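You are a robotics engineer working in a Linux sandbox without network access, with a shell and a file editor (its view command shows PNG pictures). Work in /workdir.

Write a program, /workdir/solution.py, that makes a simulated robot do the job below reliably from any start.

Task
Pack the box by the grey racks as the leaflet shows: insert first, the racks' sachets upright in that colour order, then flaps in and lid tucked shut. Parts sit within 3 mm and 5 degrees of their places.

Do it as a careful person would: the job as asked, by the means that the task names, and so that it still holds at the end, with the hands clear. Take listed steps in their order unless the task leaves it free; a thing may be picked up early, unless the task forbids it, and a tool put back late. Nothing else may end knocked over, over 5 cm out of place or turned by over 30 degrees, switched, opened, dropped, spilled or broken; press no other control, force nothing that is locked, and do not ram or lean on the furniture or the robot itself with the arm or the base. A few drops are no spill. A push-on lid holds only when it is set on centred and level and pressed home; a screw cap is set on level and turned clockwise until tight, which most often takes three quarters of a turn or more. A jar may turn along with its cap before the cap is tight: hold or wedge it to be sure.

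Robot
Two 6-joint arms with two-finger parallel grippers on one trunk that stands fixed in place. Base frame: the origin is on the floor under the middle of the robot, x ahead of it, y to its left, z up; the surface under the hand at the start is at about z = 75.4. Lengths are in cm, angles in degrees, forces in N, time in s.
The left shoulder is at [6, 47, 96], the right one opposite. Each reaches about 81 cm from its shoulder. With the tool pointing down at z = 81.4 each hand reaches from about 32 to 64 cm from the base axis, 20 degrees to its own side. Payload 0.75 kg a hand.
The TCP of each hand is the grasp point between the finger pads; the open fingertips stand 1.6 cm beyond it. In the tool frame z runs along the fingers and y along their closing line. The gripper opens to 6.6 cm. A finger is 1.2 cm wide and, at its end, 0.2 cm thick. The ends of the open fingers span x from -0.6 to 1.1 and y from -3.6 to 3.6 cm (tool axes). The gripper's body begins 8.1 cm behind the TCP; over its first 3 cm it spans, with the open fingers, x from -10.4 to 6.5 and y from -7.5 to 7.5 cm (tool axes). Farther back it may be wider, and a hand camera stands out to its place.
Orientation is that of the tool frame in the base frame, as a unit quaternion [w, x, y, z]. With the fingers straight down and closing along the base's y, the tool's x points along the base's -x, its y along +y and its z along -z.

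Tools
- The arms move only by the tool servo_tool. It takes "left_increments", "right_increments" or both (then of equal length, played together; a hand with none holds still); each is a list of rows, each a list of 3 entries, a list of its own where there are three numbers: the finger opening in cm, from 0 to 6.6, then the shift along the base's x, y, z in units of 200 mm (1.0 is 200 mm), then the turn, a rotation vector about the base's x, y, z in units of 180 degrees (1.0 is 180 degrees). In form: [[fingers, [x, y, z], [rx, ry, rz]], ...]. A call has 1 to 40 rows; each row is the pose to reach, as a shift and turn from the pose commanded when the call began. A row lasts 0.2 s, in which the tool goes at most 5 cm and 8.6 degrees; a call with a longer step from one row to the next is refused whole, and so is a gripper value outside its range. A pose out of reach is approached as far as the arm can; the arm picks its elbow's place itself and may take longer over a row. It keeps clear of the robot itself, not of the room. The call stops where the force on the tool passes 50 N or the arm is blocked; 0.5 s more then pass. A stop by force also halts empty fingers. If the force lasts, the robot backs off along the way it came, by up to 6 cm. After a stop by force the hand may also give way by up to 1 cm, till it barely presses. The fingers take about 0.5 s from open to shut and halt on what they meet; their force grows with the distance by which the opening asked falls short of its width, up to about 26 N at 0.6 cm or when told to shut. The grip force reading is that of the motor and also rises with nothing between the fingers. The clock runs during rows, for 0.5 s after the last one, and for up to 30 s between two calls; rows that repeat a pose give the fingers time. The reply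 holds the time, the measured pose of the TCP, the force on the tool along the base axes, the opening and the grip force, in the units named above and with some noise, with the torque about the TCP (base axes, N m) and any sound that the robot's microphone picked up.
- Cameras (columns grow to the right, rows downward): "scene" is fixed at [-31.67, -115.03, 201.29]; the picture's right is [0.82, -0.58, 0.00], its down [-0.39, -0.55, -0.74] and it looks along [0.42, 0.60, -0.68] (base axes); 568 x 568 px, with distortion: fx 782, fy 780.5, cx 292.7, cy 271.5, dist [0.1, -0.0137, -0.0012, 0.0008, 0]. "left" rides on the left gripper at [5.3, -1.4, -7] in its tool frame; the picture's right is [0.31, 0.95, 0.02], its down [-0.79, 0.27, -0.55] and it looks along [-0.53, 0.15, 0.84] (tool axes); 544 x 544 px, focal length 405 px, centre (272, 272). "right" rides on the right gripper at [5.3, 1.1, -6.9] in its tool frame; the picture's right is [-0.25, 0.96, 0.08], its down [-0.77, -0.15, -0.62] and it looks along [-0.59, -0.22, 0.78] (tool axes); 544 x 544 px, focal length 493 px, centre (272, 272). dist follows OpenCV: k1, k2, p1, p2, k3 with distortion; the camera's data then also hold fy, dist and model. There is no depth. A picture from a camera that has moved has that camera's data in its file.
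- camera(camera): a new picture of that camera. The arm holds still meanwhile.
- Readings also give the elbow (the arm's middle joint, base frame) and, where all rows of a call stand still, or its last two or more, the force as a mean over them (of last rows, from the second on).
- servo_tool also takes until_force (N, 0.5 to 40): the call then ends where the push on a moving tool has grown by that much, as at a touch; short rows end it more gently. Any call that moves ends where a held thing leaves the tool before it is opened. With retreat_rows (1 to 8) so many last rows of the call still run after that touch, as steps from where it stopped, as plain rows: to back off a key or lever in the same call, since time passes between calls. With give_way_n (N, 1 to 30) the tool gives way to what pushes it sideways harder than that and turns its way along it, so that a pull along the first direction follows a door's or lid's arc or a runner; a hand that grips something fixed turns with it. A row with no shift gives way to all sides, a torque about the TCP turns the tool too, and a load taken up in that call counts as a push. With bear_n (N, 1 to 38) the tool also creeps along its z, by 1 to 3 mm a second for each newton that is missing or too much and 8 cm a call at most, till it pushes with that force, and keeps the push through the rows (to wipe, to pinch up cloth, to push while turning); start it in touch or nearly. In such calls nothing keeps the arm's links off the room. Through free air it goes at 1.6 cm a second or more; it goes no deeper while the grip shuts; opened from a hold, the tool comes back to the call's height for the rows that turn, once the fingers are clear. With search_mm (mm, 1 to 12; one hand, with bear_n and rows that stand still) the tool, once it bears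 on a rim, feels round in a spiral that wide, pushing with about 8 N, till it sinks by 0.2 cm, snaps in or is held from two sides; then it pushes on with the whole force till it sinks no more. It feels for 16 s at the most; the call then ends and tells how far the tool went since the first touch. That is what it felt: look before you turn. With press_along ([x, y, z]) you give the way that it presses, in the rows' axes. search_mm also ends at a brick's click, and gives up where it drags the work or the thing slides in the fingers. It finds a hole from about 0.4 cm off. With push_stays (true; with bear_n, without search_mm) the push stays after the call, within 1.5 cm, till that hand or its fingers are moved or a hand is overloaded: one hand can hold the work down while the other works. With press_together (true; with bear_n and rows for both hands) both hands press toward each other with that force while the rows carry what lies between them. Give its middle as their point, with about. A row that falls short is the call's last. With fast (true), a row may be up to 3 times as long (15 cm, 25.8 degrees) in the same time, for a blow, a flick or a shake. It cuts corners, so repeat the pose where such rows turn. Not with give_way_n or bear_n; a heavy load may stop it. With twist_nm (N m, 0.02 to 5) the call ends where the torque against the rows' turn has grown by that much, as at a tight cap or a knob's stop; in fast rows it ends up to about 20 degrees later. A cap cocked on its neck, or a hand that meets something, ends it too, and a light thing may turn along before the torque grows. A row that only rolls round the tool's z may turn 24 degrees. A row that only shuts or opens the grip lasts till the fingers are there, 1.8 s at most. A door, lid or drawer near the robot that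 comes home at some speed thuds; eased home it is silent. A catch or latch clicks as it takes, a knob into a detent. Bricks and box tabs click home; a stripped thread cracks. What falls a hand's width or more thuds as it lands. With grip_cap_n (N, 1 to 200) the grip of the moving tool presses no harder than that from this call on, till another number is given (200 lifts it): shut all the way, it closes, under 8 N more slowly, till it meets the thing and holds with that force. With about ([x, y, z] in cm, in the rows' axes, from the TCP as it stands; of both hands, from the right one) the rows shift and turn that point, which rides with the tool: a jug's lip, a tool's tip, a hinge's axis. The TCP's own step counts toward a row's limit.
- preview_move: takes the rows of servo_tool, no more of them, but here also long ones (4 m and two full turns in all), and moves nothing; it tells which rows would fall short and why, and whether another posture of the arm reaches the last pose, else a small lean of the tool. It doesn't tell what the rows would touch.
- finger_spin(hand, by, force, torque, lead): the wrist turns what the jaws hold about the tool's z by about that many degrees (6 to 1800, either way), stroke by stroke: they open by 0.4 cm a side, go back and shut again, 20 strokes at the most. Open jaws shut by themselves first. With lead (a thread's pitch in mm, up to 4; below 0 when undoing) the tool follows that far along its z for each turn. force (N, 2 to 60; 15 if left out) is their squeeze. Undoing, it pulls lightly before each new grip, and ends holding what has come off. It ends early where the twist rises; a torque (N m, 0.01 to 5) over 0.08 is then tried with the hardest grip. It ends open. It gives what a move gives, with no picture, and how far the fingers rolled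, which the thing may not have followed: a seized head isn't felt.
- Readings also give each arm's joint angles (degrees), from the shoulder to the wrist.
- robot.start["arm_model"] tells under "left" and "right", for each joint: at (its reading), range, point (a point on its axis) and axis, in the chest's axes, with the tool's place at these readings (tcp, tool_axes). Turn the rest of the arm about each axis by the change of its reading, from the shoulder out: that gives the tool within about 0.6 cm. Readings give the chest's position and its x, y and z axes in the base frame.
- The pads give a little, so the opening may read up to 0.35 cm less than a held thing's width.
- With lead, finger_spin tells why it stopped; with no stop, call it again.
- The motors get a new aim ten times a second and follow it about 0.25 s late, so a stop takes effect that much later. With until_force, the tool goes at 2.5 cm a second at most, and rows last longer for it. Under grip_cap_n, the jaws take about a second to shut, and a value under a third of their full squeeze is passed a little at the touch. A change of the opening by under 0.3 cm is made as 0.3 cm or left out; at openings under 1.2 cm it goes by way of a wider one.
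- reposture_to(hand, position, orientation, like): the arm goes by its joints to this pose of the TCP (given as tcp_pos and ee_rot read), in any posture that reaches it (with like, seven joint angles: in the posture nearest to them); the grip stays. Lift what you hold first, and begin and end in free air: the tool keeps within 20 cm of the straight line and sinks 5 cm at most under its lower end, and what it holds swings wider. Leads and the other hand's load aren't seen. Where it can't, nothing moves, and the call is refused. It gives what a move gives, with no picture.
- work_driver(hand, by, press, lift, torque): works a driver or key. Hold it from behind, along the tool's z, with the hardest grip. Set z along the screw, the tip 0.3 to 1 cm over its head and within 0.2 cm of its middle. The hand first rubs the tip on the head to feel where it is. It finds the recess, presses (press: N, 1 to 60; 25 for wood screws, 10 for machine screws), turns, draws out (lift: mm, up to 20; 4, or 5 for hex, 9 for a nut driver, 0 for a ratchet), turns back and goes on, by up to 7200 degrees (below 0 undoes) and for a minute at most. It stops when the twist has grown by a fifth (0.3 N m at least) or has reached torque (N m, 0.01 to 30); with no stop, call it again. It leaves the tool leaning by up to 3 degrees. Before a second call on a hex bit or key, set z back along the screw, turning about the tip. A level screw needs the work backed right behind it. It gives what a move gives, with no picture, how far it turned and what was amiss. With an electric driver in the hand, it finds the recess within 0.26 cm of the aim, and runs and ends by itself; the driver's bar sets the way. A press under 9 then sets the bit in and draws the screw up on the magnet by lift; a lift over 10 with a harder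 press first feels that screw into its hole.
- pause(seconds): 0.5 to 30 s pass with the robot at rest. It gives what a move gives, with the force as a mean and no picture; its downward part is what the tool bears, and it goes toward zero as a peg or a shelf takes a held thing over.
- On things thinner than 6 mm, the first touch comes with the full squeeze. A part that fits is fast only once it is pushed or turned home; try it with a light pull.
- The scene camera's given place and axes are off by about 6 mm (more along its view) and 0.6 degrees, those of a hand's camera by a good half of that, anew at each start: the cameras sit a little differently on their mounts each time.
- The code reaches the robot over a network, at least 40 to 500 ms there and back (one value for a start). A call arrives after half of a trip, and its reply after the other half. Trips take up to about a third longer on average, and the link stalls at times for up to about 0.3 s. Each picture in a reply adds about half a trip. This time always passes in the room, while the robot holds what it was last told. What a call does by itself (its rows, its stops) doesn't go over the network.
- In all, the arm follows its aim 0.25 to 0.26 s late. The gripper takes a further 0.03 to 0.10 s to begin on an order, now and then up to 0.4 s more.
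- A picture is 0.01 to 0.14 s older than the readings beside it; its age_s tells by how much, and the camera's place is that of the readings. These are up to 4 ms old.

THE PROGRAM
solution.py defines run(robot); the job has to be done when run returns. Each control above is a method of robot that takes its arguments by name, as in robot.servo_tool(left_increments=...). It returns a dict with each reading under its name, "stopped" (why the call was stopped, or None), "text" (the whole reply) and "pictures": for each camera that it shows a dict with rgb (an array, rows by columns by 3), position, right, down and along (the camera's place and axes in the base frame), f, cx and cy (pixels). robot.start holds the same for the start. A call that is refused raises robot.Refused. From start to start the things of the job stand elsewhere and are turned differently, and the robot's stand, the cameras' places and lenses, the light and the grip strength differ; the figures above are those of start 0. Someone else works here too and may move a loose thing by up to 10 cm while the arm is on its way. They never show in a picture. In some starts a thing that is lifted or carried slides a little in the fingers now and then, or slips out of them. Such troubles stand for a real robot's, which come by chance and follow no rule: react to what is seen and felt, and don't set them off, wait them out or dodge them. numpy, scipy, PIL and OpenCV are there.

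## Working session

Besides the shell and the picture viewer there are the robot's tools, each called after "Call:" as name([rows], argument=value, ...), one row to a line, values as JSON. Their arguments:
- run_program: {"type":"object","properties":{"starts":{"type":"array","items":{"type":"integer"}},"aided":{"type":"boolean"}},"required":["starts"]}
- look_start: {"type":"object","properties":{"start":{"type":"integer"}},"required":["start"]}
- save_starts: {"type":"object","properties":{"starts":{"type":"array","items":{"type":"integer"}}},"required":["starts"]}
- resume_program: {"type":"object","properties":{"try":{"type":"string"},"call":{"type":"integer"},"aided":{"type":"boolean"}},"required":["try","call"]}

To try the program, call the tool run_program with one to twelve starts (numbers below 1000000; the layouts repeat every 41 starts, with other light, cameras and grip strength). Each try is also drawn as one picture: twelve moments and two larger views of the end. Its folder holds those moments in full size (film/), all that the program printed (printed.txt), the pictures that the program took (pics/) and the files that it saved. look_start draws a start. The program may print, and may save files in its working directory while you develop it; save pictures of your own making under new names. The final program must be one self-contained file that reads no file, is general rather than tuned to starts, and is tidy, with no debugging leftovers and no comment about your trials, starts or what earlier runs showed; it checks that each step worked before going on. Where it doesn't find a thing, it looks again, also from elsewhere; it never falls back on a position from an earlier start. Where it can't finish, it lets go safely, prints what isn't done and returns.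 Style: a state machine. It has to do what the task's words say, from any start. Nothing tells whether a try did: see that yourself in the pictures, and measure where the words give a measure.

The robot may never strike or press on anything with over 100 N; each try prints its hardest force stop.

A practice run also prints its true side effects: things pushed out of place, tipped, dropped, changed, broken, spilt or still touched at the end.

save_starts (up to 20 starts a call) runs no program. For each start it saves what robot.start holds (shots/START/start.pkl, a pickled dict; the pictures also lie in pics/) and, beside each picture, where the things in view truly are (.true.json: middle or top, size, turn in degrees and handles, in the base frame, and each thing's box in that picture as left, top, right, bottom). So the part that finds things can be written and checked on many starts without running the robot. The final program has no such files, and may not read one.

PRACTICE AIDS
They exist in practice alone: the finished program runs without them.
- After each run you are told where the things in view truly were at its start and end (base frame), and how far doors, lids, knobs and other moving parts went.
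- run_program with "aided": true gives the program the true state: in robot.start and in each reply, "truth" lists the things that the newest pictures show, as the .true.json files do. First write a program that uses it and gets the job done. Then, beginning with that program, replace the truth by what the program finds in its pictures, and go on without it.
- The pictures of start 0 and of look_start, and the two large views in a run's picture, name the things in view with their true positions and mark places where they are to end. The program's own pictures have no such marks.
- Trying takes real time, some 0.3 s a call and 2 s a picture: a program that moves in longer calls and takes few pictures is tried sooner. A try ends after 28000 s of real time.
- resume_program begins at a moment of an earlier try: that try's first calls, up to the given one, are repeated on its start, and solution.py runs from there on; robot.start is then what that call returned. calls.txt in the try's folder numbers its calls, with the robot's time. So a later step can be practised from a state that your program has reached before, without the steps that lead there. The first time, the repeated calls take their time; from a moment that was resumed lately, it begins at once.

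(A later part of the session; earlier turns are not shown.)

```bash
cd /workdir && ls && wc -l src/*.py && cat src/10_geom.py src/20_shapes.py
```

```text
dev
out
pics
runs
shots
solution.py
src
start0
   91 src/10_geom.py
  153 src/20_shapes.py
  299 src/30_vision.py
  304 src/40_arms.py
  202 src/50_plan.py
  266 src/60_scene.py
  418 src/70_job.py
 1733 total
import itertools
from dataclasses import dataclass
from functools import cached_property

import cv2
import numpy as np
from scipy.optimize import linear_sum_assignment
from scipy.spatial.transform import Rotation

HANDS = ("left", "right")
SIDE = {"left": 1, "right": -1}
OTHER = {"left": "right", "right": "left"}


# ---------------------------------------------------------------- geometry
# A pose is a 4 x 4 matrix. Lengths are in cm and angles in degrees.

def pose(turn=(0, 0, 0), at=(0, 0, 0)):
    """The pose with this rotation vector and this origin."""
    T = np.eye(4)
    T[:3, :3] = cv2.Rodrigues(np.radians(np.asarray(turn, float)))[0]
    T[:3, 3] = at
    return T


def shift(x=0.0, y=0.0, z=0.0):
    return pose(at=(x, y, z))


def rot_x(angle):
    return pose((angle, 0, 0))


def rot_y(angle):
    return pose((0, angle, 0))


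def rot_z(angle):
    return pose((0, 0, angle))


def inv(T):
    return np.linalg.inv(T)


def apply(T, points):
    return np.asarray(points, float) @ T[:3, :3].T + T[:3, 3]


def turn_of(T):
    return Rotation.from_matrix(T[:3, :3]).as_rotvec(degrees=True)


def yaw_of(T):
    """The heading of a pose, taken from its y axis so that pitch doesn't matter."""
    return np.degrees(np.arctan2(-T[0, 1], T[1, 1]))


def wrap(angle, period=360):
    return (angle + period / 2) % period - period / 2


def norm(v):
    return np.linalg.norm(v, axis=-1)


def unit(v):
    return v / (norm(v)[..., None] + 1e-12)


def moved(T, by=(0, 0, 0), turn=(0, 0, 0)):
    """T shifted along the base axes and turned about its own origin."""
    out = pose(turn) @ T
    out[:3, 3] = T[:3, 3] + by
    return out


def gap(A, B):
    """The shift and the turn (base axes) that lead from A to B."""
    return B[:3, 3] - A[:3, 3], turn_of(B @ inv(A))


def pointing(yaw=0.0, pitch=0.0):
    """Fingers down, swung forward by pitch and then turned to the left by yaw."""
    return rot_z(yaw) @ rot_y(180 - pitch)


def read_pose(reply, hand):
    w, x, y, z = reply[hand + "_ee_rot"]
    return pose(Rotation.from_quat([x, y, z, w]).as_rotvec(degrees=True), reply[hand + "_tcp_pos"])


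# ---------------------------------------------------------------- the things' shapes
# Sizes are nominal: the common scale of box, insert, racks and sachets is measured.
# Box axes: origin in the middle of its foot, x toward the lid's hinge, y to the left.

BOX_X, BOX_Y, BOX_Z = 5.2, 6.98, 6.6
LID_HINGE = np.array([5.21, 0.0, 6.75])
LID_LENGTH, TUCK_LENGTH, FLAP_LENGTH = 10.17, 1.93, 2.5
LID_OPEN, TUCK_OPEN, FLAP_OPEN = 115.0, 37.0, 118.0
RIB_PITCH, RIB_X, RIB_TOP = 1.268, 2.2, 2.7
INSERT_X, INSERT_Y = 4.88, 6.69
SACHET_X, SACHET_HEIGHT, SACHET_FACE = 4.62, 5.9, 5.7
RACK_FLOOR, RACK_PITCH, SEAT_FLOOR = 0.82, 3.09, 0.35
HUES = {"red": 1, "orange": 23, "yellow": 48, "green": 105, "purple": -78}
LEAFLET_Y, LEAFLET_TOP, LEAFLET_LEAN = 21.2, 30.6, 15.0
LEAFLET_CELL, LEAFLET_ROWS = 10.3, (27.5, 18.5, 9.55)


class Shape:
    """Straight edges to look for, and the parallelograms that may hide them."""

    def __init__(self, edges, faces=(), step=0.4):
        self.edges = edges = np.asarray(edges, float)
        span = edges[:, 1] - edges[:, 0]
        counts = np.maximum(1, np.rint(norm(span) / step)).astype(int)
        self.edge = np.repeat(np.arange(len(edges)), counts)
        part = np.concatenate([(np.arange(n) + 0.5) / n for n in counts])
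        self.points = edges[self.edge, 0] + part[:, None] * span[self.edge]
        self.along = unit(span)[self.edge]
        self.faces = faces = np.asarray(faces, float).reshape(-1, 3, 3)
        u, v = faces[:, 1] - faces[:, 0], faces[:, 2] - faces[:, 0]
        self.corners = faces[:, 0]
        self.to_face = np.linalg.inv(np.stack([u, v, unit(np.cross(u, v))], 2))

    def hides(self, points, eye):
        a = np.einsum("fij,nfj->nfi", self.to_face, points[:, None] - self.corners)
        b = np.einsum("fij,fj->fi", self.to_face, eye - self.corners)
        beyond = (a[..., 2] * b[:, 2] < 0) & (np.abs(a[..., 2]) > 0.07)
        hit = a[..., :2] + a[..., 2:] / (a[..., 2:] - b[:, 2:] + 1e-12) * (b[:, :2] - a[..., :2])
        return (beyond & ((hit > 0) & (hit < 1)).all(-1)).any(1)


def both_sides(items):
    items = np.asarray(items, float)
    return list(items) + list(items * [1, -1, 1])


def lid_pose(angle):
    """Axes of the lid in the box: origin on the hinge, the lid lying along -x."""
    return pose((0, angle, 0), LID_HINGE)


def tuck_pose(angle, bend):
    """Axes of the tuck flap in the box: origin on its crease, the flap lying along -x."""
    return lid_pose(angle) @ pose((0, -bend, 0), (-LID_LENGTH, 0, 0))


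def flap_parts(side, angle):
    y = side * (BOX_Y - FLAP_LENGTH * np.cos(np.radians(angle)))
    z = BOX_Z + FLAP_LENGTH * np.sin(np.radians(angle))
    a, b, c, d = [-4.32, side * BOX_Y, 6.55], [-3.85, y, z], [4.52, y, z], [4.92, side * BOX_Y, 6.55]
    return [[a, b], [b, c], [c, d]], [[a, d, [a[0], y, z]]]


def lid_parts(angle, bend):
    hinge = LID_HINGE + [0, 6.88, 0]
    crease, tip, far = apply(tuck_pose(angle, bend), [[0, 6.9, 0], [-TUCK_LENGTH, 5.8, 0], [-TUCK_LENGTH, 6.9, 0]])
    flip = np.array([1, -1, 1])
    return (both_sides([[hinge, crease]]) + [[crease, crease * flip], [tip, tip * flip]],
            [[hinge, hinge * flip, crease], [crease, crease * flip, far]])


BOX_WALLS = [np.multiply(wall, [BOX_X * side, BOX_Y * side, BOX_Z]) for side in (1, -1)
             for wall in ([[1, -1, 0], [1, 1, 0], [1, -1, 1]], [[-1, 1, 0], [1, 1, 0], [-1, 1, 1]])]


def box_shape(empty=False, lid=(LID_OPEN, TUCK_OPEN), flaps=(FLAP_OPEN, FLAP_OPEN)):
    """The box; a lid or flaps given as None are left out."""
    x, y, z = BOX_X, BOX_Y, BOX_Z
    edges = [[[-5.12, -y, z], [-5.12, y, z]], [[x, -y, 6.7], [x, y, 6.7]], [[-x, -y, 0], [-x, y, 0]]]
    edges += both_sides([[[-x, y, 6.55], [x, y, 6.55]], [[-x, y, 0], [-5.12, y, z]], [[x, y, 0], [x, y, z]],
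                         [[-x, y + 0.08, 0.05], [x, y + 0.08, 0.05]]])
    faces = list(BOX_WALLS)
    if empty:
        edges += [[[x, -y, 0.1], [x, y, 0.1]]] + both_sides([[[-x, y - 0.08, 0.15], [x, y - 0.08, 0.15]]])
    parts = [flap_parts(side, angle) for side, angle in zip((1, -1), flaps or ())]
    for more_edges, more_faces in parts + ([lid_parts(*lid)] if lid else []):
        edges += more_edges
        faces += more_faces
    return Shape(edges, faces)


def insert_shape(in_box=False):
    edges, faces = [], []
    for y, s in itertools.product(RIB_PITCH * np.arange(-5, 6), (1, -1)):
        top, flank, x = y + s * 0.11, y + s * 0.275, RIB_X
        edges += [[[-x, top, RIB_TOP], [x, top, RIB_TOP]], [[-x, flank, 2.39], [x, flank, 2.39]]]
        edges += [[[end, flank, 0.3], [end, flank, 2.39]] for end in (x, -x)]
        faces += [[[-x - 0.02, flank, 0], [x + 0.02, flank, 0], [-x - 0.02, flank, 2.39]],
                  [[-x, flank, 2.39], [x, flank, 2.39], [-x, top, RIB_TOP]]]
    for x in (INSERT_X, -INSERT_X):
        edges += [[[x, -INSERT_Y, 0.05], [x, INSERT_Y, 0.05]]]
        edges += both_sides([[[x, INSERT_Y, 0.05], [np.sign(x) * RIB_X, INSERT_Y, 0.05]]])
    return Shape(edges, faces + (BOX_WALLS if in_box else []), 0.5)


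def on_leaflet(points):
    """Points on the leaflet's face, given as (to the left, up), in the axes of its foot."""
    return apply(rot_y(LEAFLET_LEAN), np.insert(np.asarray(points, float), 0, 0, axis=-1))


def leaflet_shape():
    edges = [[[left, 0.8], [left, LEAFLET_ROWS[0]]] for left in LEAFLET_CELL * np.arange(-1, 2)]
    edges += [[[left, 0], [left, LEAFLET_TOP]] for left in (LEAFLET_Y, -LEAFLET_Y)]
    edges += [[[20.5, up], [-20.5, up]] for up in (0, LEAFLET_TOP) + LEAFLET_ROWS]
    return Shape(on_leaflet(edges), step=0.8)


def rack_seat(slot):
    """A sachet's pose in its rack. A sachet's origin is the middle of its top edge."""
    return shift(0, (2 - slot) * RACK_PITCH, RACK_FLOOR + SACHET_HEIGHT)


def box_seat(slot):
    return shift(0, (4.5 - slot) * RIB_PITCH, SEAT_FLOOR + SACHET_HEIGHT)


def finger_shape(opening):
    """The fingers' outline in tool axes, running so that the finger is always on the same side."""
    edges = np.array([[[1.203, 1.189, -0.6], [0.757, 0.231, 1.6]],
                      [[0.757, 0, 1.6], [-0.211, 0, 1.6]],
                      [[-0.211, 0, 1.6], [-1.502, 0.357, -2.0]]]) + [0, opening / 2, 0]
    return Shape(list(edges) + list(edges[:, ::-1] * [1, -1, 1]), step=0.15)


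# Two convex pieces of a finger, from its gripping face outward (tool axes).
FINGER_PIECES = (
    [[0.76, 0, 1.6], [0.76, 0.23, 1.6], [-0.21, 0, 1.6], [1.85, 0.1, -3.7], [1.85, 2.55, -3.7], [-2.1, 0.5, -3.7]],
    [[1.9, 0.2, -3.4], [1.9, 3.2, -3.4], [-2.1, 0.5, -3.7], [2.4, 0.4, -6.5], [2.4, 3.6, -6.5], [-3.3, 0.85, -7.0]],
)

EMPTY_BOX = box_shape(empty=True)
OPEN_BOX = box_shape()
BOX_AND_LID = box_shape(flaps=None)
BOX_BODY = box_shape(lid=None, flaps=None)
INSERT = insert_shape()
RIBS = insert_shape(in_box=True)

LEAFLET = leaflet_shape()

# Where the repeating edges of insert and leaflet would go on, had they been counted wrongly.
PAST_INSERT = Shape(both_sides([[[-RIB_X, y, RIB_TOP], [RIB_X, y, RIB_TOP]] for y in 6 * RIB_PITCH + np.array([-0.1, 0.2])]))
PAST_LEAFLET = Shape(both_sides(on_leaflet([[[23, up], [30, up]] for up in (0,) + LEAFLET_ROWS])), step=1.5)
```

```bash
cd /workdir && cat src/30_vision.py src/40_arms.py
```

```text
# ---------------------------------------------------------------- pictures

class Picture:
    """A hand camera's picture, with the joint readings at which it was taken."""

    def __init__(self, raw, hand, joints):
        self.hand, self.joints = hand, joints
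        self.rgb = cv2.GaussianBlur(np.asarray(raw["rgb"], np.float32), (0, 0), 0.8)
        self.log = np.log(self.rgb + 60)
        self.focal = raw["f"]
        self.centre = np.array([raw["cx"], raw["cy"]]) - 0.5
        self.free = np.ones(self.rgb.shape[:2], np.uint8)

    def project(self, points):
        """Pixels of points that are given in the camera's axes."""
        return self.centre + self.focal * points[..., :2] / np.maximum(points[..., 2:], 0.3)

    def cover(self, points, margin=6):
        """Ignore what lies behind the convex body with these corners."""
        hull = cv2.convexHull(np.rint(self.project(points)).astype(np.int32))
        cv2.fillConvexPoly(self.free, hull, 0)
        cv2.polylines(self.free, [hull], True, 0, 2 * margin)

    def at(self, image, uv):
        rows, columns = self.free.shape
        return image[np.rint(uv[..., 1]).astype(int).clip(0, rows - 1),
                     np.rint(uv[..., 0]).astype(int).clip(0, columns - 1)]

    def shows(self, uv):
        within = (uv > 3).all(-1) & (uv < np.array(self.free.shape[::-1]) - 4).all(-1)
        return within & (self.at(self.free, uv) > 0)

    def outline(self, shape, T):
        """Which of a shape's edge points are in view, their pixels and their normals."""
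        points = apply(T, shape.points)
        uv = self.project(points)
        seen = self.shows(uv) & (points[:, 2] > 1)
        seen[seen] = ~shape.hides(shape.points[seen], inv(T)[:3, 3])
        tangent = unit(self.project(apply(T, (shape.points + 0.01 * shape.along)[seen])) - uv[seen])
        return seen, uv[seen], tangent[:, ::-1] * [1, -1]

    def edges_near(self, uv, normal, reach, length, darker=False):
        """Offsets and weights of the edges that cross each normal within reach."""
        steps = np.arange(-reach - 2.0, reach + 3)
        line = uv[:, None] + normal[:, None] * steps[:, None]
        profile = 0
        for aside in np.linspace(-length, length, 5):
            grid = (line + aside * (normal[:, ::-1] * [-1, 1])[:, None]).astype(np.float32)
            profile = profile + cv2.remap(self.log, grid, None, cv2.INTER_LINEAR, borderMode=cv2.BORDER_REPLICATE) / 5
        change = profile[:, 2:] - profile[:, :-2]
        strength = norm(change) / np.sqrt(3)
        if darker:
            strength *= change.sum(-1) < 0
        before, here, after = strength[:, :-2], strength[:, 1:-1], strength[:, 2:]
        peak = (here > before) & (here >= after) & self.shows(line[:, 2:-2])
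        offset = steps[2:-2] + peak * 0.5 * (before - after) / np.minimum(before - 2 * here + after, -1e-6)
        return offset, peak * here ** 3 / (here ** 3 + 0.025 ** 3) * (1 + 4 * np.minimum(here, 0.25))

    @cached_property
    def lines(self):
        """For each of eight directions, how clearly an edge that runs that way passes near each pixel."""
        dx, dy = (cv2.Sobel(self.log, -1, *order, scale=0.25) for order in ((1, 0), (0, 1)))
        maps = []
        for angle in np.arange(8) * np.pi / 8:
            c, s = float(np.cos(angle)), float(np.sin(angle))
            end = np.rint([5 * c, 5 * s]).astype(int)
            kernel = cv2.line(np.zeros((11, 11), np.float32), (5 - end).tolist(), (5 + end).tolist(), 1)
            across = norm(cv2.filter2D(c * dy - s * dx, -1, kernel / kernel.sum()))
            along = cv2.filter2D(norm(c * dx + s * dy), -1, kernel / kernel.sum())
            clear = np.maximum(across - 1.5 * along, 0) * self.free
            near = cv2.dilate(clear / (clear + 0.03), cv2.getStructuringElement(cv2.MORPH_ELLIPSE, (9, 9)))
            maps.append(cv2.GaussianBlur(near, (0, 0), 3))
        return np.stack(maps, -1)

    @cached_property
    def white(self):
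        """The colour of the picture's lighter half."""
        pixels = self.rgb[self.free > 0][::7]
        return np.median(pixels[pixels.sum(1) >= np.median(pixels.sum(1))], axis=0)

    @cached_property
    def hsv(self):
        return cv2.cvtColor(self.rgb / self.white, cv2.COLOR_RGB2HSV)

    @cached_property
    def vivid(self):
        _, saturation, value = cv2.split(self.hsv)
        return ramp(saturation, 0.15, 0.45) * ramp(saturation * value, 0.05, 0.15) * self.free

    @cached_property
    def dark(self):
        return ramp(self.hsv[..., 2], 0.6, 0.4) * (1 - self.vivid) * self.free

    def tint(self, hue):
        return self.vivid * ramp(np.abs(wrap(self.hsv[..., 0] - hue)), *hue_tolerance(hue))


def ramp(x, zero, one):
    return np.clip((x - zero) / (one - zero), 0, 1)


def hue_tolerance(hue):
    """Red, orange and yellow lie close together; green and purple have room."""
    return (22, 9) if abs(wrap(hue - 25)) < 50 else (45, 22)


@dataclass
class Fit:
    pose: np.ndarray      # of the shape, in the camera's axes
    change: np.ndarray    # shift and turn from the expected pose, in the shape's axes
    cov: np.ndarray
    support: float        # the share of the visible outline that lies on edges
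    count: int            # the number of visible outline points


def nudged(T, change):
    return T @ pose(change[3:], change[:3])


def difference(A, B):
    """The change that nudges A into B."""
    step = inv(A) @ B
    return np.r_[step[:3, 3], turn_of(step)]


def fit_shape(picture, shape, expected, cov, widths=(8, 5, 3, 2, 1.2), start=None, darker=False):
    """Pull a shape's outline onto the picture's edges, narrowing the catch width (pixels) in steps."""
    change = np.zeros(6) if start is None else difference(expected, start)
    prior = np.linalg.inv(cov)
    for width in widths:
        seen, uv, normal = picture.outline(shape, nudged(expected, change))
        if len(uv) < 12:
            return Fit(expected, np.zeros(6), cov, 0.0, len(uv))
        offset, weight = picture.edges_near(uv, normal, int(3 * width + 2), min(3 + width, 8), darker)
        slopes = [picture.project(apply(nudged(expected, change + d), shape.points[seen])) - uv
                  for d in 1e-3 * np.eye(6)]
        J = (np.array(slopes) * normal).sum(-1).T / 1e-3
        step = np.zeros(6)
        for _ in range(8):
            pull = weight * np.exp(-0.5 * ((offset - (J @ step)[:, None]) / width) ** 2)
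            total = pull.sum(1) + 1e-9
            trust = total / (total + 0.15)
            weighted = J.T * trust / (2 * width) ** 2
            info = weighted @ J + prior
            step = np.linalg.solve(info, weighted @ ((pull * offset).sum(1) / total) - prior @ change)
        change = change + step
    return Fit(nudged(expected, change), change, np.linalg.inv(info), trust.mean(), len(uv))


def spread(*sigmas):
    return np.diag(np.square(np.array(sigmas, float)))


def camera_on_hand(picture, given, opening):
    """The camera's true pose in tool axes, from where the fingers show in its picture, or None."""
    shape = finger_shape(opening)
    seen, _, normal = picture.outline(shape, inv(given))
    offsets = np.array(list(itertools.product(np.arange(-1.35, 1.4, 0.15), repeat=3)))
    uv = picture.project(apply(inv(given), shape.points[seen] + offsets[:, None]))
    grey = picture.log.mean(2)
    contrast = picture.at(grey, uv - 5 * normal) - picture.at(grey, uv + 5 * normal)
    start = inv(given) @ shift(*offsets[contrast.clip(-0.3, 0.3).mean(1).argmax()])
    about_camera = np.array([difference(inv(given), inv(moved(given, d[:3], d[3:]))) for d in 0.01 * np.eye(6)]).T
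    cov = about_camera @ spread(30, 30, 38, 22, 22, 22) @ about_camera.T
    fit = fit_shape(picture, shape, inv(given), cov, (5, 3, 2, 1, 1), start, darker=True)
    return inv(fit.pose) if fit.support > 0.7 else None



def scan(score, T, spans, step, turn_step):
    """Score all poses on a grid round T. Gives their changes from T and their scores, the best first."""
    ticks = [np.linspace(-span, span, 2 * int(np.ceil(span / size)) + 1)
             for span, size in zip(spans, [step] * 3 + [turn_step] * 3)]
    shifts, turns = (np.array(list(itertools.product(*part))) for part in (ticks[:3], ticks[3:]))
    offsets = (shifts @ T[:3, :3].T)[:, None]
    scores = np.array([score(T @ pose(turn), offsets) for turn in turns])
    turn, place = np.unravel_index(np.argsort(-scores, axis=None)[:3000], scores.shape)
    return np.hstack([shifts[place], turns[turn]]), scores[turn, place]


def line_score(picture, shape, unseen):
    """A score for scan: how well a shape's edges lie on the picture's lines."""
    def score(T, offsets):
        chosen = np.flatnonzero(~shape.hides(shape.points, inv(T)[:3, 3]))
        chosen = chosen[::1 + len(chosen) // 90]
        points = apply(T, shape.points[chosen]) + offsets
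        uv = picture.project(points)
        run = picture.project(points + 0.1 * shape.along[chosen] @ T[:3, :3].T) - uv
        direction = np.rint(np.arctan2(run[..., 1], run[..., 0]) * 8 / np.pi).astype(int) % 8
        found = np.take_along_axis(picture.at(picture.lines, uv), direction[..., None], -1)[..., 0]
        return np.where(picture.shows(uv), found, unseen).mean(1)
    return score


def search_shape(picture, shape, T, spans, past=None, tries=12):
    """The best fit of a shape anywhere within the spans round T, and how good it is."""
    there = line_score(picture, shape, 0.25)
    beyond = line_score(picture, past, 0.3) if past else lambda T, offsets: np.zeros(len(offsets))
    changes, _ = scan(lambda *where: there(*where) - 0.3 * beyond(*where), T, spans, 0.8, 6)
    found = []
    while len(changes) and len(found) < tries:
        fit = fit_shape(picture, shape, nudged(T, changes[0]), spread(1, 1, 1.2, 3, 3, 4), (6, 4, 3, 2, 1.2))
        in_view = fit.count / np.sum(~shape.hides(shape.points, inv(fit.pose)[:3, 3]))
        found.append((fit.support - 0.25 * (1 - in_view) - 0.15 * beyond(fit.pose, np.zeros((1, 1, 3)))[0], fit))
        apart = changes - changes[0]
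        changes = changes[(norm(apart[:, :3]) > 0.9 + 0.15 * len(found)) | (np.abs(wrap(apart[:, 5])) > 15)]
    quality, fit = max(found, key=lambda item: item[0])
    return fit, quality


def edge_support(picture, shape, T, width=2.0):
    """The share of a shape's visible outline that lies on edges, as it stands."""
    _, uv, normal = picture.outline(shape, T)
    if len(uv) < 8:
        return 0.0
    offset, weight = picture.edges_near(uv, normal, int(3 * width), 6)
    total = (weight * np.exp(-0.5 * (offset / width) ** 2)).max(1)
    return np.mean(total / (total + 0.5))


def patch_score(picture, probes):
    """A score for scan: the weighted means of images at sets of points."""
    def score(T, offsets):
        total = 0
        for image, points, weight in probes:
            uv = picture.project(apply(T, points) + offsets)
            total = total + weight * (picture.at(image, uv) * picture.shows(uv)).mean(1)
        return total
    return score


def lattice(xs, ys, zs):
    return np.array(list(itertools.product(*map(np.atleast_1d, (xs, ys, zs)))), float)


def search_rack(picture, T, spans):
    """A full rack: five coloured sachets between dark blocks, on a light table."""
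    tops = lattice(np.linspace(-3, 3, 4), RACK_PITCH * np.arange(-2, 3), 6.4)
    body = np.vstack([lattice([-2, 0, 2], RACK_PITCH * np.arange(-1.5, 2), 2.9), lattice(-3.3, np.arange(-7, 8, 2), 0.5)])
    around = np.vstack([lattice(-5.2, np.arange(-7, 8, 2), 0), lattice([-3, 0, 3], [-9.3, 9.3], 0),
                        lattice(8, RACK_PITCH * np.arange(-1.5, 2), 0)])
    score = patch_score(picture, [(cv2.dilate(picture.vivid, np.ones((5, 5))), tops, 0.4), (picture.dark, body, 0.3),
                                  (ramp(picture.hsv[..., 2], 0.4, 0.6) * (1 - picture.vivid), around, 0.3)])
    changes, scores = scan(score, T, spans, 0.6, 5)
    return nudged(T, changes[0]), scores[0]


def search_sachet(picture, hue, T, spans, depth=3.2):
    """A sachet's pose near T and how clear it is, from its coloured border down to this depth."""
    sides = [(lattice(np.linspace(-4.4, 4.4, 23), 0, 0), (1, 0, 0), (0, 0, 1))]
    sides += [(lattice(end * SACHET_X, 0, -np.arange(0.3, depth, 0.3)), (0, 0, 1), (end, 0, 0)) for end in (1, -1)]
    if depth >= SACHET_FACE:
        sides.append((lattice(np.linspace(-4.4, 4.4, 23), 0, -SACHET_FACE), (1, 0, 0), (0, 0, -1)))
    tint, spans = picture.tint(hue), np.array(spans, float)
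    for step, turn_step, margin in ((0.3, 4, 0.3), (0.08, 1, 0.14)):
        inner, outer = [], []
        for points, along, out in sides:
            across = unit(np.cross(along, points - inv(T)[:3, 3]))
            across *= np.sign(across @ out)[:, None]
            inner.append(points - margin * np.array(out))
            outer.append(points + margin * (np.array(out) + across * (1 - across @ out)[:, None]))
        image = cv2.GaussianBlur(tint, (0, 0), 0.3 * margin * picture.focal / norm(T[:3, 3]))
        score = patch_score(picture, [(image, np.vstack(inner), 1), (image, np.vstack(outer), -0.8)])
        changes, scores = scan(score, T, spans, step, turn_step)
        T, spans = nudged(T, changes[0]), np.minimum(spans, [0.32] * 3 + [3] * 3)
    return T, scores[0]


def top_edge(picture, hue, T):
    """How far to the side of T a sachet's top edge lies, seen edge-on from above, and how clear it is."""
    image = cv2.GaussianBlur(picture.tint(hue), (0, 0), 0.05 * picture.focal / norm(T[:3, 3]))
    xs = np.linspace(-3.6, 4.2, 40)
    score = patch_score(picture, [(image, lattice(xs, [-0.06, 0.06], -0.2), 1), (image, lattice(xs, [-0.3, 0.3], -0.2), -0.7)])
    changes, scores = scan(score, T, (0, 0.8, 0, 0, 0, 3), 0.02, 1)
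    return changes[0][1], scores[0]


def hue_at(picture, points):
    """The mean hue of the coloured ones among these points (camera axes), and how coloured they are."""
    uv = picture.project(points)
    hue, saturation, value = picture.at(picture.hsv, uv).T
    mean = np.mean(picture.shows(uv) * saturation ** 3 * np.minimum(value, 0.5) * np.exp(1j * np.radians(hue)))
    return np.degrees(np.angle(mean)), abs(mean)


def name_colours(hues, each):
    """Share the colours out among these hues, so many of each."""
    names = list(HUES) * each
    cost = np.square(wrap(np.array(hues)[:, None] - [HUES[name] for name in names]))
    return [names[i] for i in linear_sum_assignment(cost)[1]]


def icon_hue(picture, points):
    """The hue of a small coloured mark that lies among these points (camera axes) on a pale ground."""
    pixels = picture.at(picture.rgb, picture.project(points)) / picture.white
    chroma = np.log(pixels + 0.1) - np.log(pixels + 0.1).mean(1, keepdims=True)
    mark = pixels[np.argsort(norm(chroma - np.median(chroma, axis=0)))[-len(points) // 25:]].mean(0)
    return cv2.cvtColor(mark[None, None], cv2.COLOR_RGB2HSV)[0, 0, 0]

# ---------------------------------------------------------------- the robot

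class Trouble(Exception):
    """A step did not work."""


class Arm:
    """One arm's kinematics, its readings and the play that friction gives its joints."""

    JOINTS = [0, 1, 3, 4, 5, 6]

    def __init__(self, start, hand):
        model = start["arm_model"][hand]
        chest = pose(Rotation.from_matrix(np.transpose(start["chest axes"])).as_rotvec(degrees=True),
                     start["chest position"])
        self.hand = hand
        self.home = np.array(model["at"])[self.JOINTS]
        self.range = np.array(model["range"])[self.JOINTS]
        self.points = apply(chest, model["point"])[self.JOINTS]
        self.axes = unit(np.array(model["axis"])[self.JOINTS] @ chest[:3, :3].T)
        self.tool = chest @ pose(Rotation.from_matrix(np.transpose(model["tool_axes"])).as_rotvec(degrees=True),
                                 model["tcp"])
        self.shoulder, elbow, wrist = self.points[[1, 2, 4]]
        self.span = norm(elbow - self.shoulder) + norm(wrist - elbow)
        self.wrist = apply(inv(self.tool), wrist)
        self.lead = np.zeros(6)
        self.opening = float(np.clip(start[hand + "_gripper_width"], 0, 6.6))
        self.mount = None
        self.read(start)

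    def read(self, reply):
        """Take the joint angles from a reply, sharpened by the finer reading of the tool's pose."""
        joints = np.array(reply[self.hand + "_joint angles"])[self.JOINTS]
        T, J = self.forward(joints, slopes=True)
        weights = np.array([50, 50, 50, 8, 8, 8])
        A = np.vstack([J * weights[:, None], 20 * np.eye(6)])
        b = np.r_[np.concatenate(gap(T, read_pose(reply, self.hand))) * weights, np.zeros(6)]
        self.joints = joints + np.linalg.lstsq(A, b, rcond=None)[0]
        self.width = reply[self.hand + "_gripper_width"]
        self.reading = read_pose(reply, self.hand)

    def forward(self, joints, slopes=False):
        T, axes, points = np.eye(4), [], []
        for axis, point, angle in zip(self.axes, self.points, joints - self.home):
            axes.append(T[:3, :3] @ axis)
            points.append(apply(T, point))
            link = pose(axis * angle)
            link[:3, 3] = point - link[:3, :3] @ point
            T = T @ link
        T = T @ self.tool
        if not slopes:
            return T
        return T, np.hstack([np.radians(np.cross(axes, T[:3, 3] - points)), axes]).T

    def inverse(self, goal, joints):
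        """The joint angles near the given ones that reach the goal, or None."""
        weights = np.array([1, 1, 1, 0.3, 0.3, 0.3])
        for _ in range(40):
            T, J = self.forward(joints, slopes=True)
            error, J = np.concatenate(gap(T, goal)) * weights, J * weights[:, None]
            if norm(error) < 0.003:
                return joints
            step = np.linalg.solve(J.T @ J + 1e-5 * np.eye(6), J.T @ error)
            joints = np.clip(joints + step * min(1, 15 / np.abs(step).max()), self.range[:, 0] + 3, self.range[:, 1] - 3)
        return None

    def slack_in_reach(self, T):
        """How much farther the wrist could be from the shoulder."""
        return self.span - norm(apply(T, self.wrist) - self.shoulder)

    def play(self, T):
        """How far each joint's aim must lead before it moves; the shoulder's grows with its load."""
        out = norm((apply(T, self.wrist) - self.shoulder)[:2])
        return np.array([0.07, max(0.4, 0.0235 * out), 0.35, 0.15, 0.15, 0.05])

    def aims(self, path):
        """Aims that lead each joint through the path of joint angles in spite of its play."""
        at, lead, aims = self.joints, self.lead, []
        for joints in path:
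            step = joints - at
            goes = (np.abs(step) > 0.08) | (step * lead > 1e-4)
            lead = np.where(goes, np.sign(step) * self.play(self.forward(joints)), lead)
            if not aims and np.abs(lead - self.lead).max() > 0.5:
                aims.append(at + lead)
            at = np.where(goes, joints, at)
            aims.append(at + lead)
        return aims, lead


class World:
    """A Kalman filter over the arms' errors, the table's height, the scale and the things' places."""

    WOBBLE = np.array([0.07, 0.07, 0.05, 0.2, 0.2, 0.2])
    THINGS = ("box", "insert")

    def __init__(self, arms):
        self.arms = arms
        priors = {"table": ([75.2], [1.0]), "scale": ([1.0], [0.025])}
        for hand in HANDS:
            priors[hand, "joints"] = np.zeros(6), [0.6, 1.0, 1.2, 1.5, 2.5, 3.5]
            priors[hand, "base"] = np.zeros(3), [0.3, 0.3, 0.3]
            priors[hand, "wobble"] = np.zeros(6), self.WOBBLE
        for name in self.THINGS:
            priors[name] = np.zeros(3), [1, 1, 1]
        ends = np.cumsum([len(mean) for mean, _ in priors.values()])
        self.part = {key: slice(end - len(priors[key][0]), end) for key, end in zip(priors, ends)}
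        self.x = np.concatenate([mean for mean, _ in priors.values()])
        self.P = spread(*np.concatenate([sigma for _, sigma in priors.values()]))

    @property
    def scale(self):
        return self.x[self.part["scale"]][0]

    @property
    def table(self):
        return self.x[self.part["table"]][0]

    def thing(self, name, x=None):
        x = self.x if x is None else x
        px, py, yaw = x[self.part[name]]
        return pose((0, 0, yaw), (px, py, x[self.part["table"]][0]))

    def hand(self, hand, joints=None, x=None):
        """The true pose of a hand's tool."""
        x, arm = self.x if x is None else x, self.arms[hand]
        T = arm.forward((arm.joints if joints is None else joints) + x[self.part[hand, "joints"]])
        wobble = x[self.part[hand, "wobble"]]
        return moved(T, x[self.part[hand, "base"]] + wobble[:3], wobble[3:])

    def joints_for(self, hand, T, near):
        """The joint readings at which a hand is truly at T, or None."""
        offsets, base, wobble = (self.x[self.part[hand, key]] for key in ("joints", "base", "wobble"))
        joints = self.arms[hand].inverse(moved(T, -base - wobble[:3], -wobble[3:]), near + offsets)
        return None if joints is None else joints - offsets

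    def camera(self, picture, x=None):
        return self.hand(picture.hand, picture.joints, x) @ self.arms[picture.hand].mount

    def view(self, picture, T, x=None):
        """The pose T in a picture's camera axes, in nominal lengths."""
        x = self.x if x is None else x
        seen = inv(self.camera(picture, x)) @ T
        seen[:3, 3] /= x[self.part["scale"]][0]
        return seen

    def unview(self, picture, seen):
        T = seen.copy()
        T[:3, 3] *= self.scale
        return self.camera(picture) @ T

    def fade(self, key, keep, sigmas):
        part = self.part[key]
        self.P[part, :] *= keep
        self.P[:, part] *= keep
        self.P[part, part] += spread(*sigmas)

    def hand_went(self, hand, distance):
        keep = np.exp(-distance / 25)
        self.x[self.part[hand, "wobble"]] *= keep
        self.fade((hand, "wobble"), keep, self.WOBBLE * np.sqrt(1 - keep ** 2))

    def put(self, name, T, doubt):
        """Take a thing to be about at T, whatever was known of it."""
        self.x[self.part[name]] = T[0, 3], T[1, 3], yaw_of(T)
        self.fade(name, 0, (doubt, doubt, 5 * doubt))

    def loosen(self, name, doubt):
        self.fade(name, 1, (doubt, doubt, 5 * doubt))

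    def expect(self, name, picture):
        """A thing's expected pose in a picture, its slopes by the state and its covariance."""
        expected = self.view(picture, self.thing(name))
        A = np.zeros((6, len(self.x)))
        for key in ("table", "scale", name, *((picture.hand, k) for k in ("joints", "base", "wobble"))):
            for i in range(len(self.x))[self.part[key]]:
                x = self.x.copy()
                x[i] += 1e-3
                A[:, i] = difference(expected, self.view(picture, self.thing(name, x), x)) / 1e-3
        return expected, A, A @ self.P @ A.T + spread(0.03, 0.03, 0.04, 0.2, 0.2, 0.1)

    def measure(self, name, picture, shape, least=0.6, widths=(8, 5, 3, 2, 1.2), start=None):
        """Fit a thing in a picture and learn from it if the fit is good. Gives the fit, or None."""
        expected, A, cov = self.expect(name, picture)
        fit = fit_shape(picture, shape, expected, cov, widths, start)
        if fit.support < least or fit.change @ np.linalg.solve(cov, fit.change) > 60:
            return None
        gain = self.P @ A.T @ np.linalg.inv(cov)
        self.x += gain @ fit.change
        self.P -= gain @ (cov - fit.cov) @ gain.T
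        self.P = (self.P + self.P.T) / 2
        return fit


class Rig:
    """Moves the hands to true poses and takes their pictures."""

    def __init__(self, robot):
        self.robot = robot
        self.arms = {hand: Arm(robot.start, hand) for hand in HANDS}
        self.world = World(self.arms)

    def look(self, hand):
        arm = self.arms[hand]
        raw = self.robot.camera(camera=hand)["pictures"][hand]
        picture = Picture(raw, hand, arm.joints)
        if arm.mount is None:
            axes = Rotation.from_matrix(np.column_stack([raw["right"], raw["down"], raw["along"]]))
            given = inv(arm.reading) @ pose(axes.as_rotvec(degrees=True), raw["position"])
            arm.mount = camera_on_hand(picture, given, arm.width)
            if arm.mount is None:
                raise Trouble(f"the {hand} camera doesn't show its fingers")
        for piece in FINGER_PIECES:
            for corners in both_sides([np.add(piece, [0, arm.width / 2, 0])]):
                picture.cover(apply(inv(arm.mount), corners))
        return picture

    def path(self, hand, poses, speed):
        """Joint angles, one set a row, along straight lines through the poses; None if out of reach."""
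        here, joints, path = self.world.hand(hand), self.arms[hand].joints, []
        for goal in poses:
            by, turn = gap(here, goal)
            rows = int(np.ceil(max(norm(by) / (0.2 * speed), norm(turn) / min(7.0, 0.6 * speed + 1), 1e-6)))
            for part in np.arange(1, rows + 1) / rows:
                joints = self.world.joints_for(hand, moved(here, part * by, part * turn), joints)
                if joints is None:
                    return None
                path.append(joints)
            here = goal
        return path

    def go(self, hand, *poses, **how):
        return self.go_both({hand: poses}, **how)

    def go_both(self, routes, speed=16.0, opening=None, rest=1, touching=False, **options):
        """Take each hand through its poses. Gives the reason if the robot stopped early."""
        aimed, leads, before = {}, {}, {}
        for hand, poses in routes.items():
            arm, path = self.arms[hand], self.path(hand, poses, speed)
            if path is None:
                raise Trouble(f"a place is out of the {hand} hand's reach")
            aims, leads[hand] = arm.aims(path)
            aimed[hand] = self.within_row_limits(arm, [arm.joints + arm.lead] + aims)
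            before[hand] = arm.joints
            arm.opening = arm.opening if opening is None else float(opening)
        length = max(len(aims) for aims in aimed.values()) + rest
        stopped = None
        for first in range(0, length - 1, 40):
            rows = {}
            for hand, aims in aimed.items():
                arm = self.arms[hand]
                base, *goals = [arm.forward(aims[min(i, len(aims) - 1)]) for i in range(first, min(first + 41, length))]
                rows[hand + "_increments"] = [[arm.opening, (by / 20).tolist(), (turn / 180).tolist()]
                                              for by, turn in (gap(base, goal) for goal in goals)]
            reply = self.robot.servo_tool(**rows, **options)
            for arm in self.arms.values():
                arm.read(reply)
            stopped = reply["stopped"] or ("a row fell short" if "hand out of reach" in reply["text"] else None)
            if stopped:
                break
        for hand, aims in aimed.items():
            arm = self.arms[hand]
            behind, play = aims[-1] - arm.joints, arm.play(arm.reading)
            went = arm.joints - before[hand]
            if stopped:
                arm.lead = np.zeros(6)
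            elif touching:
                arm.lead = behind
            else:
                far, slid = np.ptp(aims, axis=0) > 2 * play + 0.5, np.abs(went) > 0.12
                arm.lead = np.select([far, slid], [leads[hand], np.sign(went) * play], behind).clip(-play, play)
            self.world.hand_went(hand, np.abs(went).max())
        return stopped

    @staticmethod
    def within_row_limits(arm, aims):
        out = aims[:1]
        for a, b in zip(aims, aims[1:]):
            by, turn = gap(arm.forward(a), arm.forward(b))
            out += list(np.linspace(a, b, int(max(norm(by) / 4.6, norm(turn) / 8.0, np.abs(b - a).max() / 15)) + 2)[1:])
        return out

    def move(self, hand, *poses, **how):
        stopped = self.go(hand, *poses, **how)
        if stopped:
            raise Trouble(f"the {hand} hand was stopped: {stopped}")

    def lift(self, hand, height, **how):
        self.move(hand, moved(self.world.hand(hand), (0, 0, height)), **how)

    def settle(self, hand, goal, within=(0.1, 0.1, 0.2)):
        """Come down on the goal, and again from above until the hand is there: short steps are followed poorly."""
        for hop in (False, True, True, True):
            self.move(hand, *[moved(goal, (0, 0, 1.4))] * hop, goal, speed=4.5, rest=0)
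            error = apply(rot_z(-yaw_of(goal)), gap(goal, self.world.hand(hand))[0])
            note('  settle', hand[0], int(hop), error)  #D
            if (np.abs(error) < within).all():
                break

    def grip(self, hand, opening, **options):
        """Work the fingers with the arm at rest. Gives the opening that they reach."""
        self.go(hand, opening=opening, rest=3, touching=True, **options)
        return self.arms[hand].width
```

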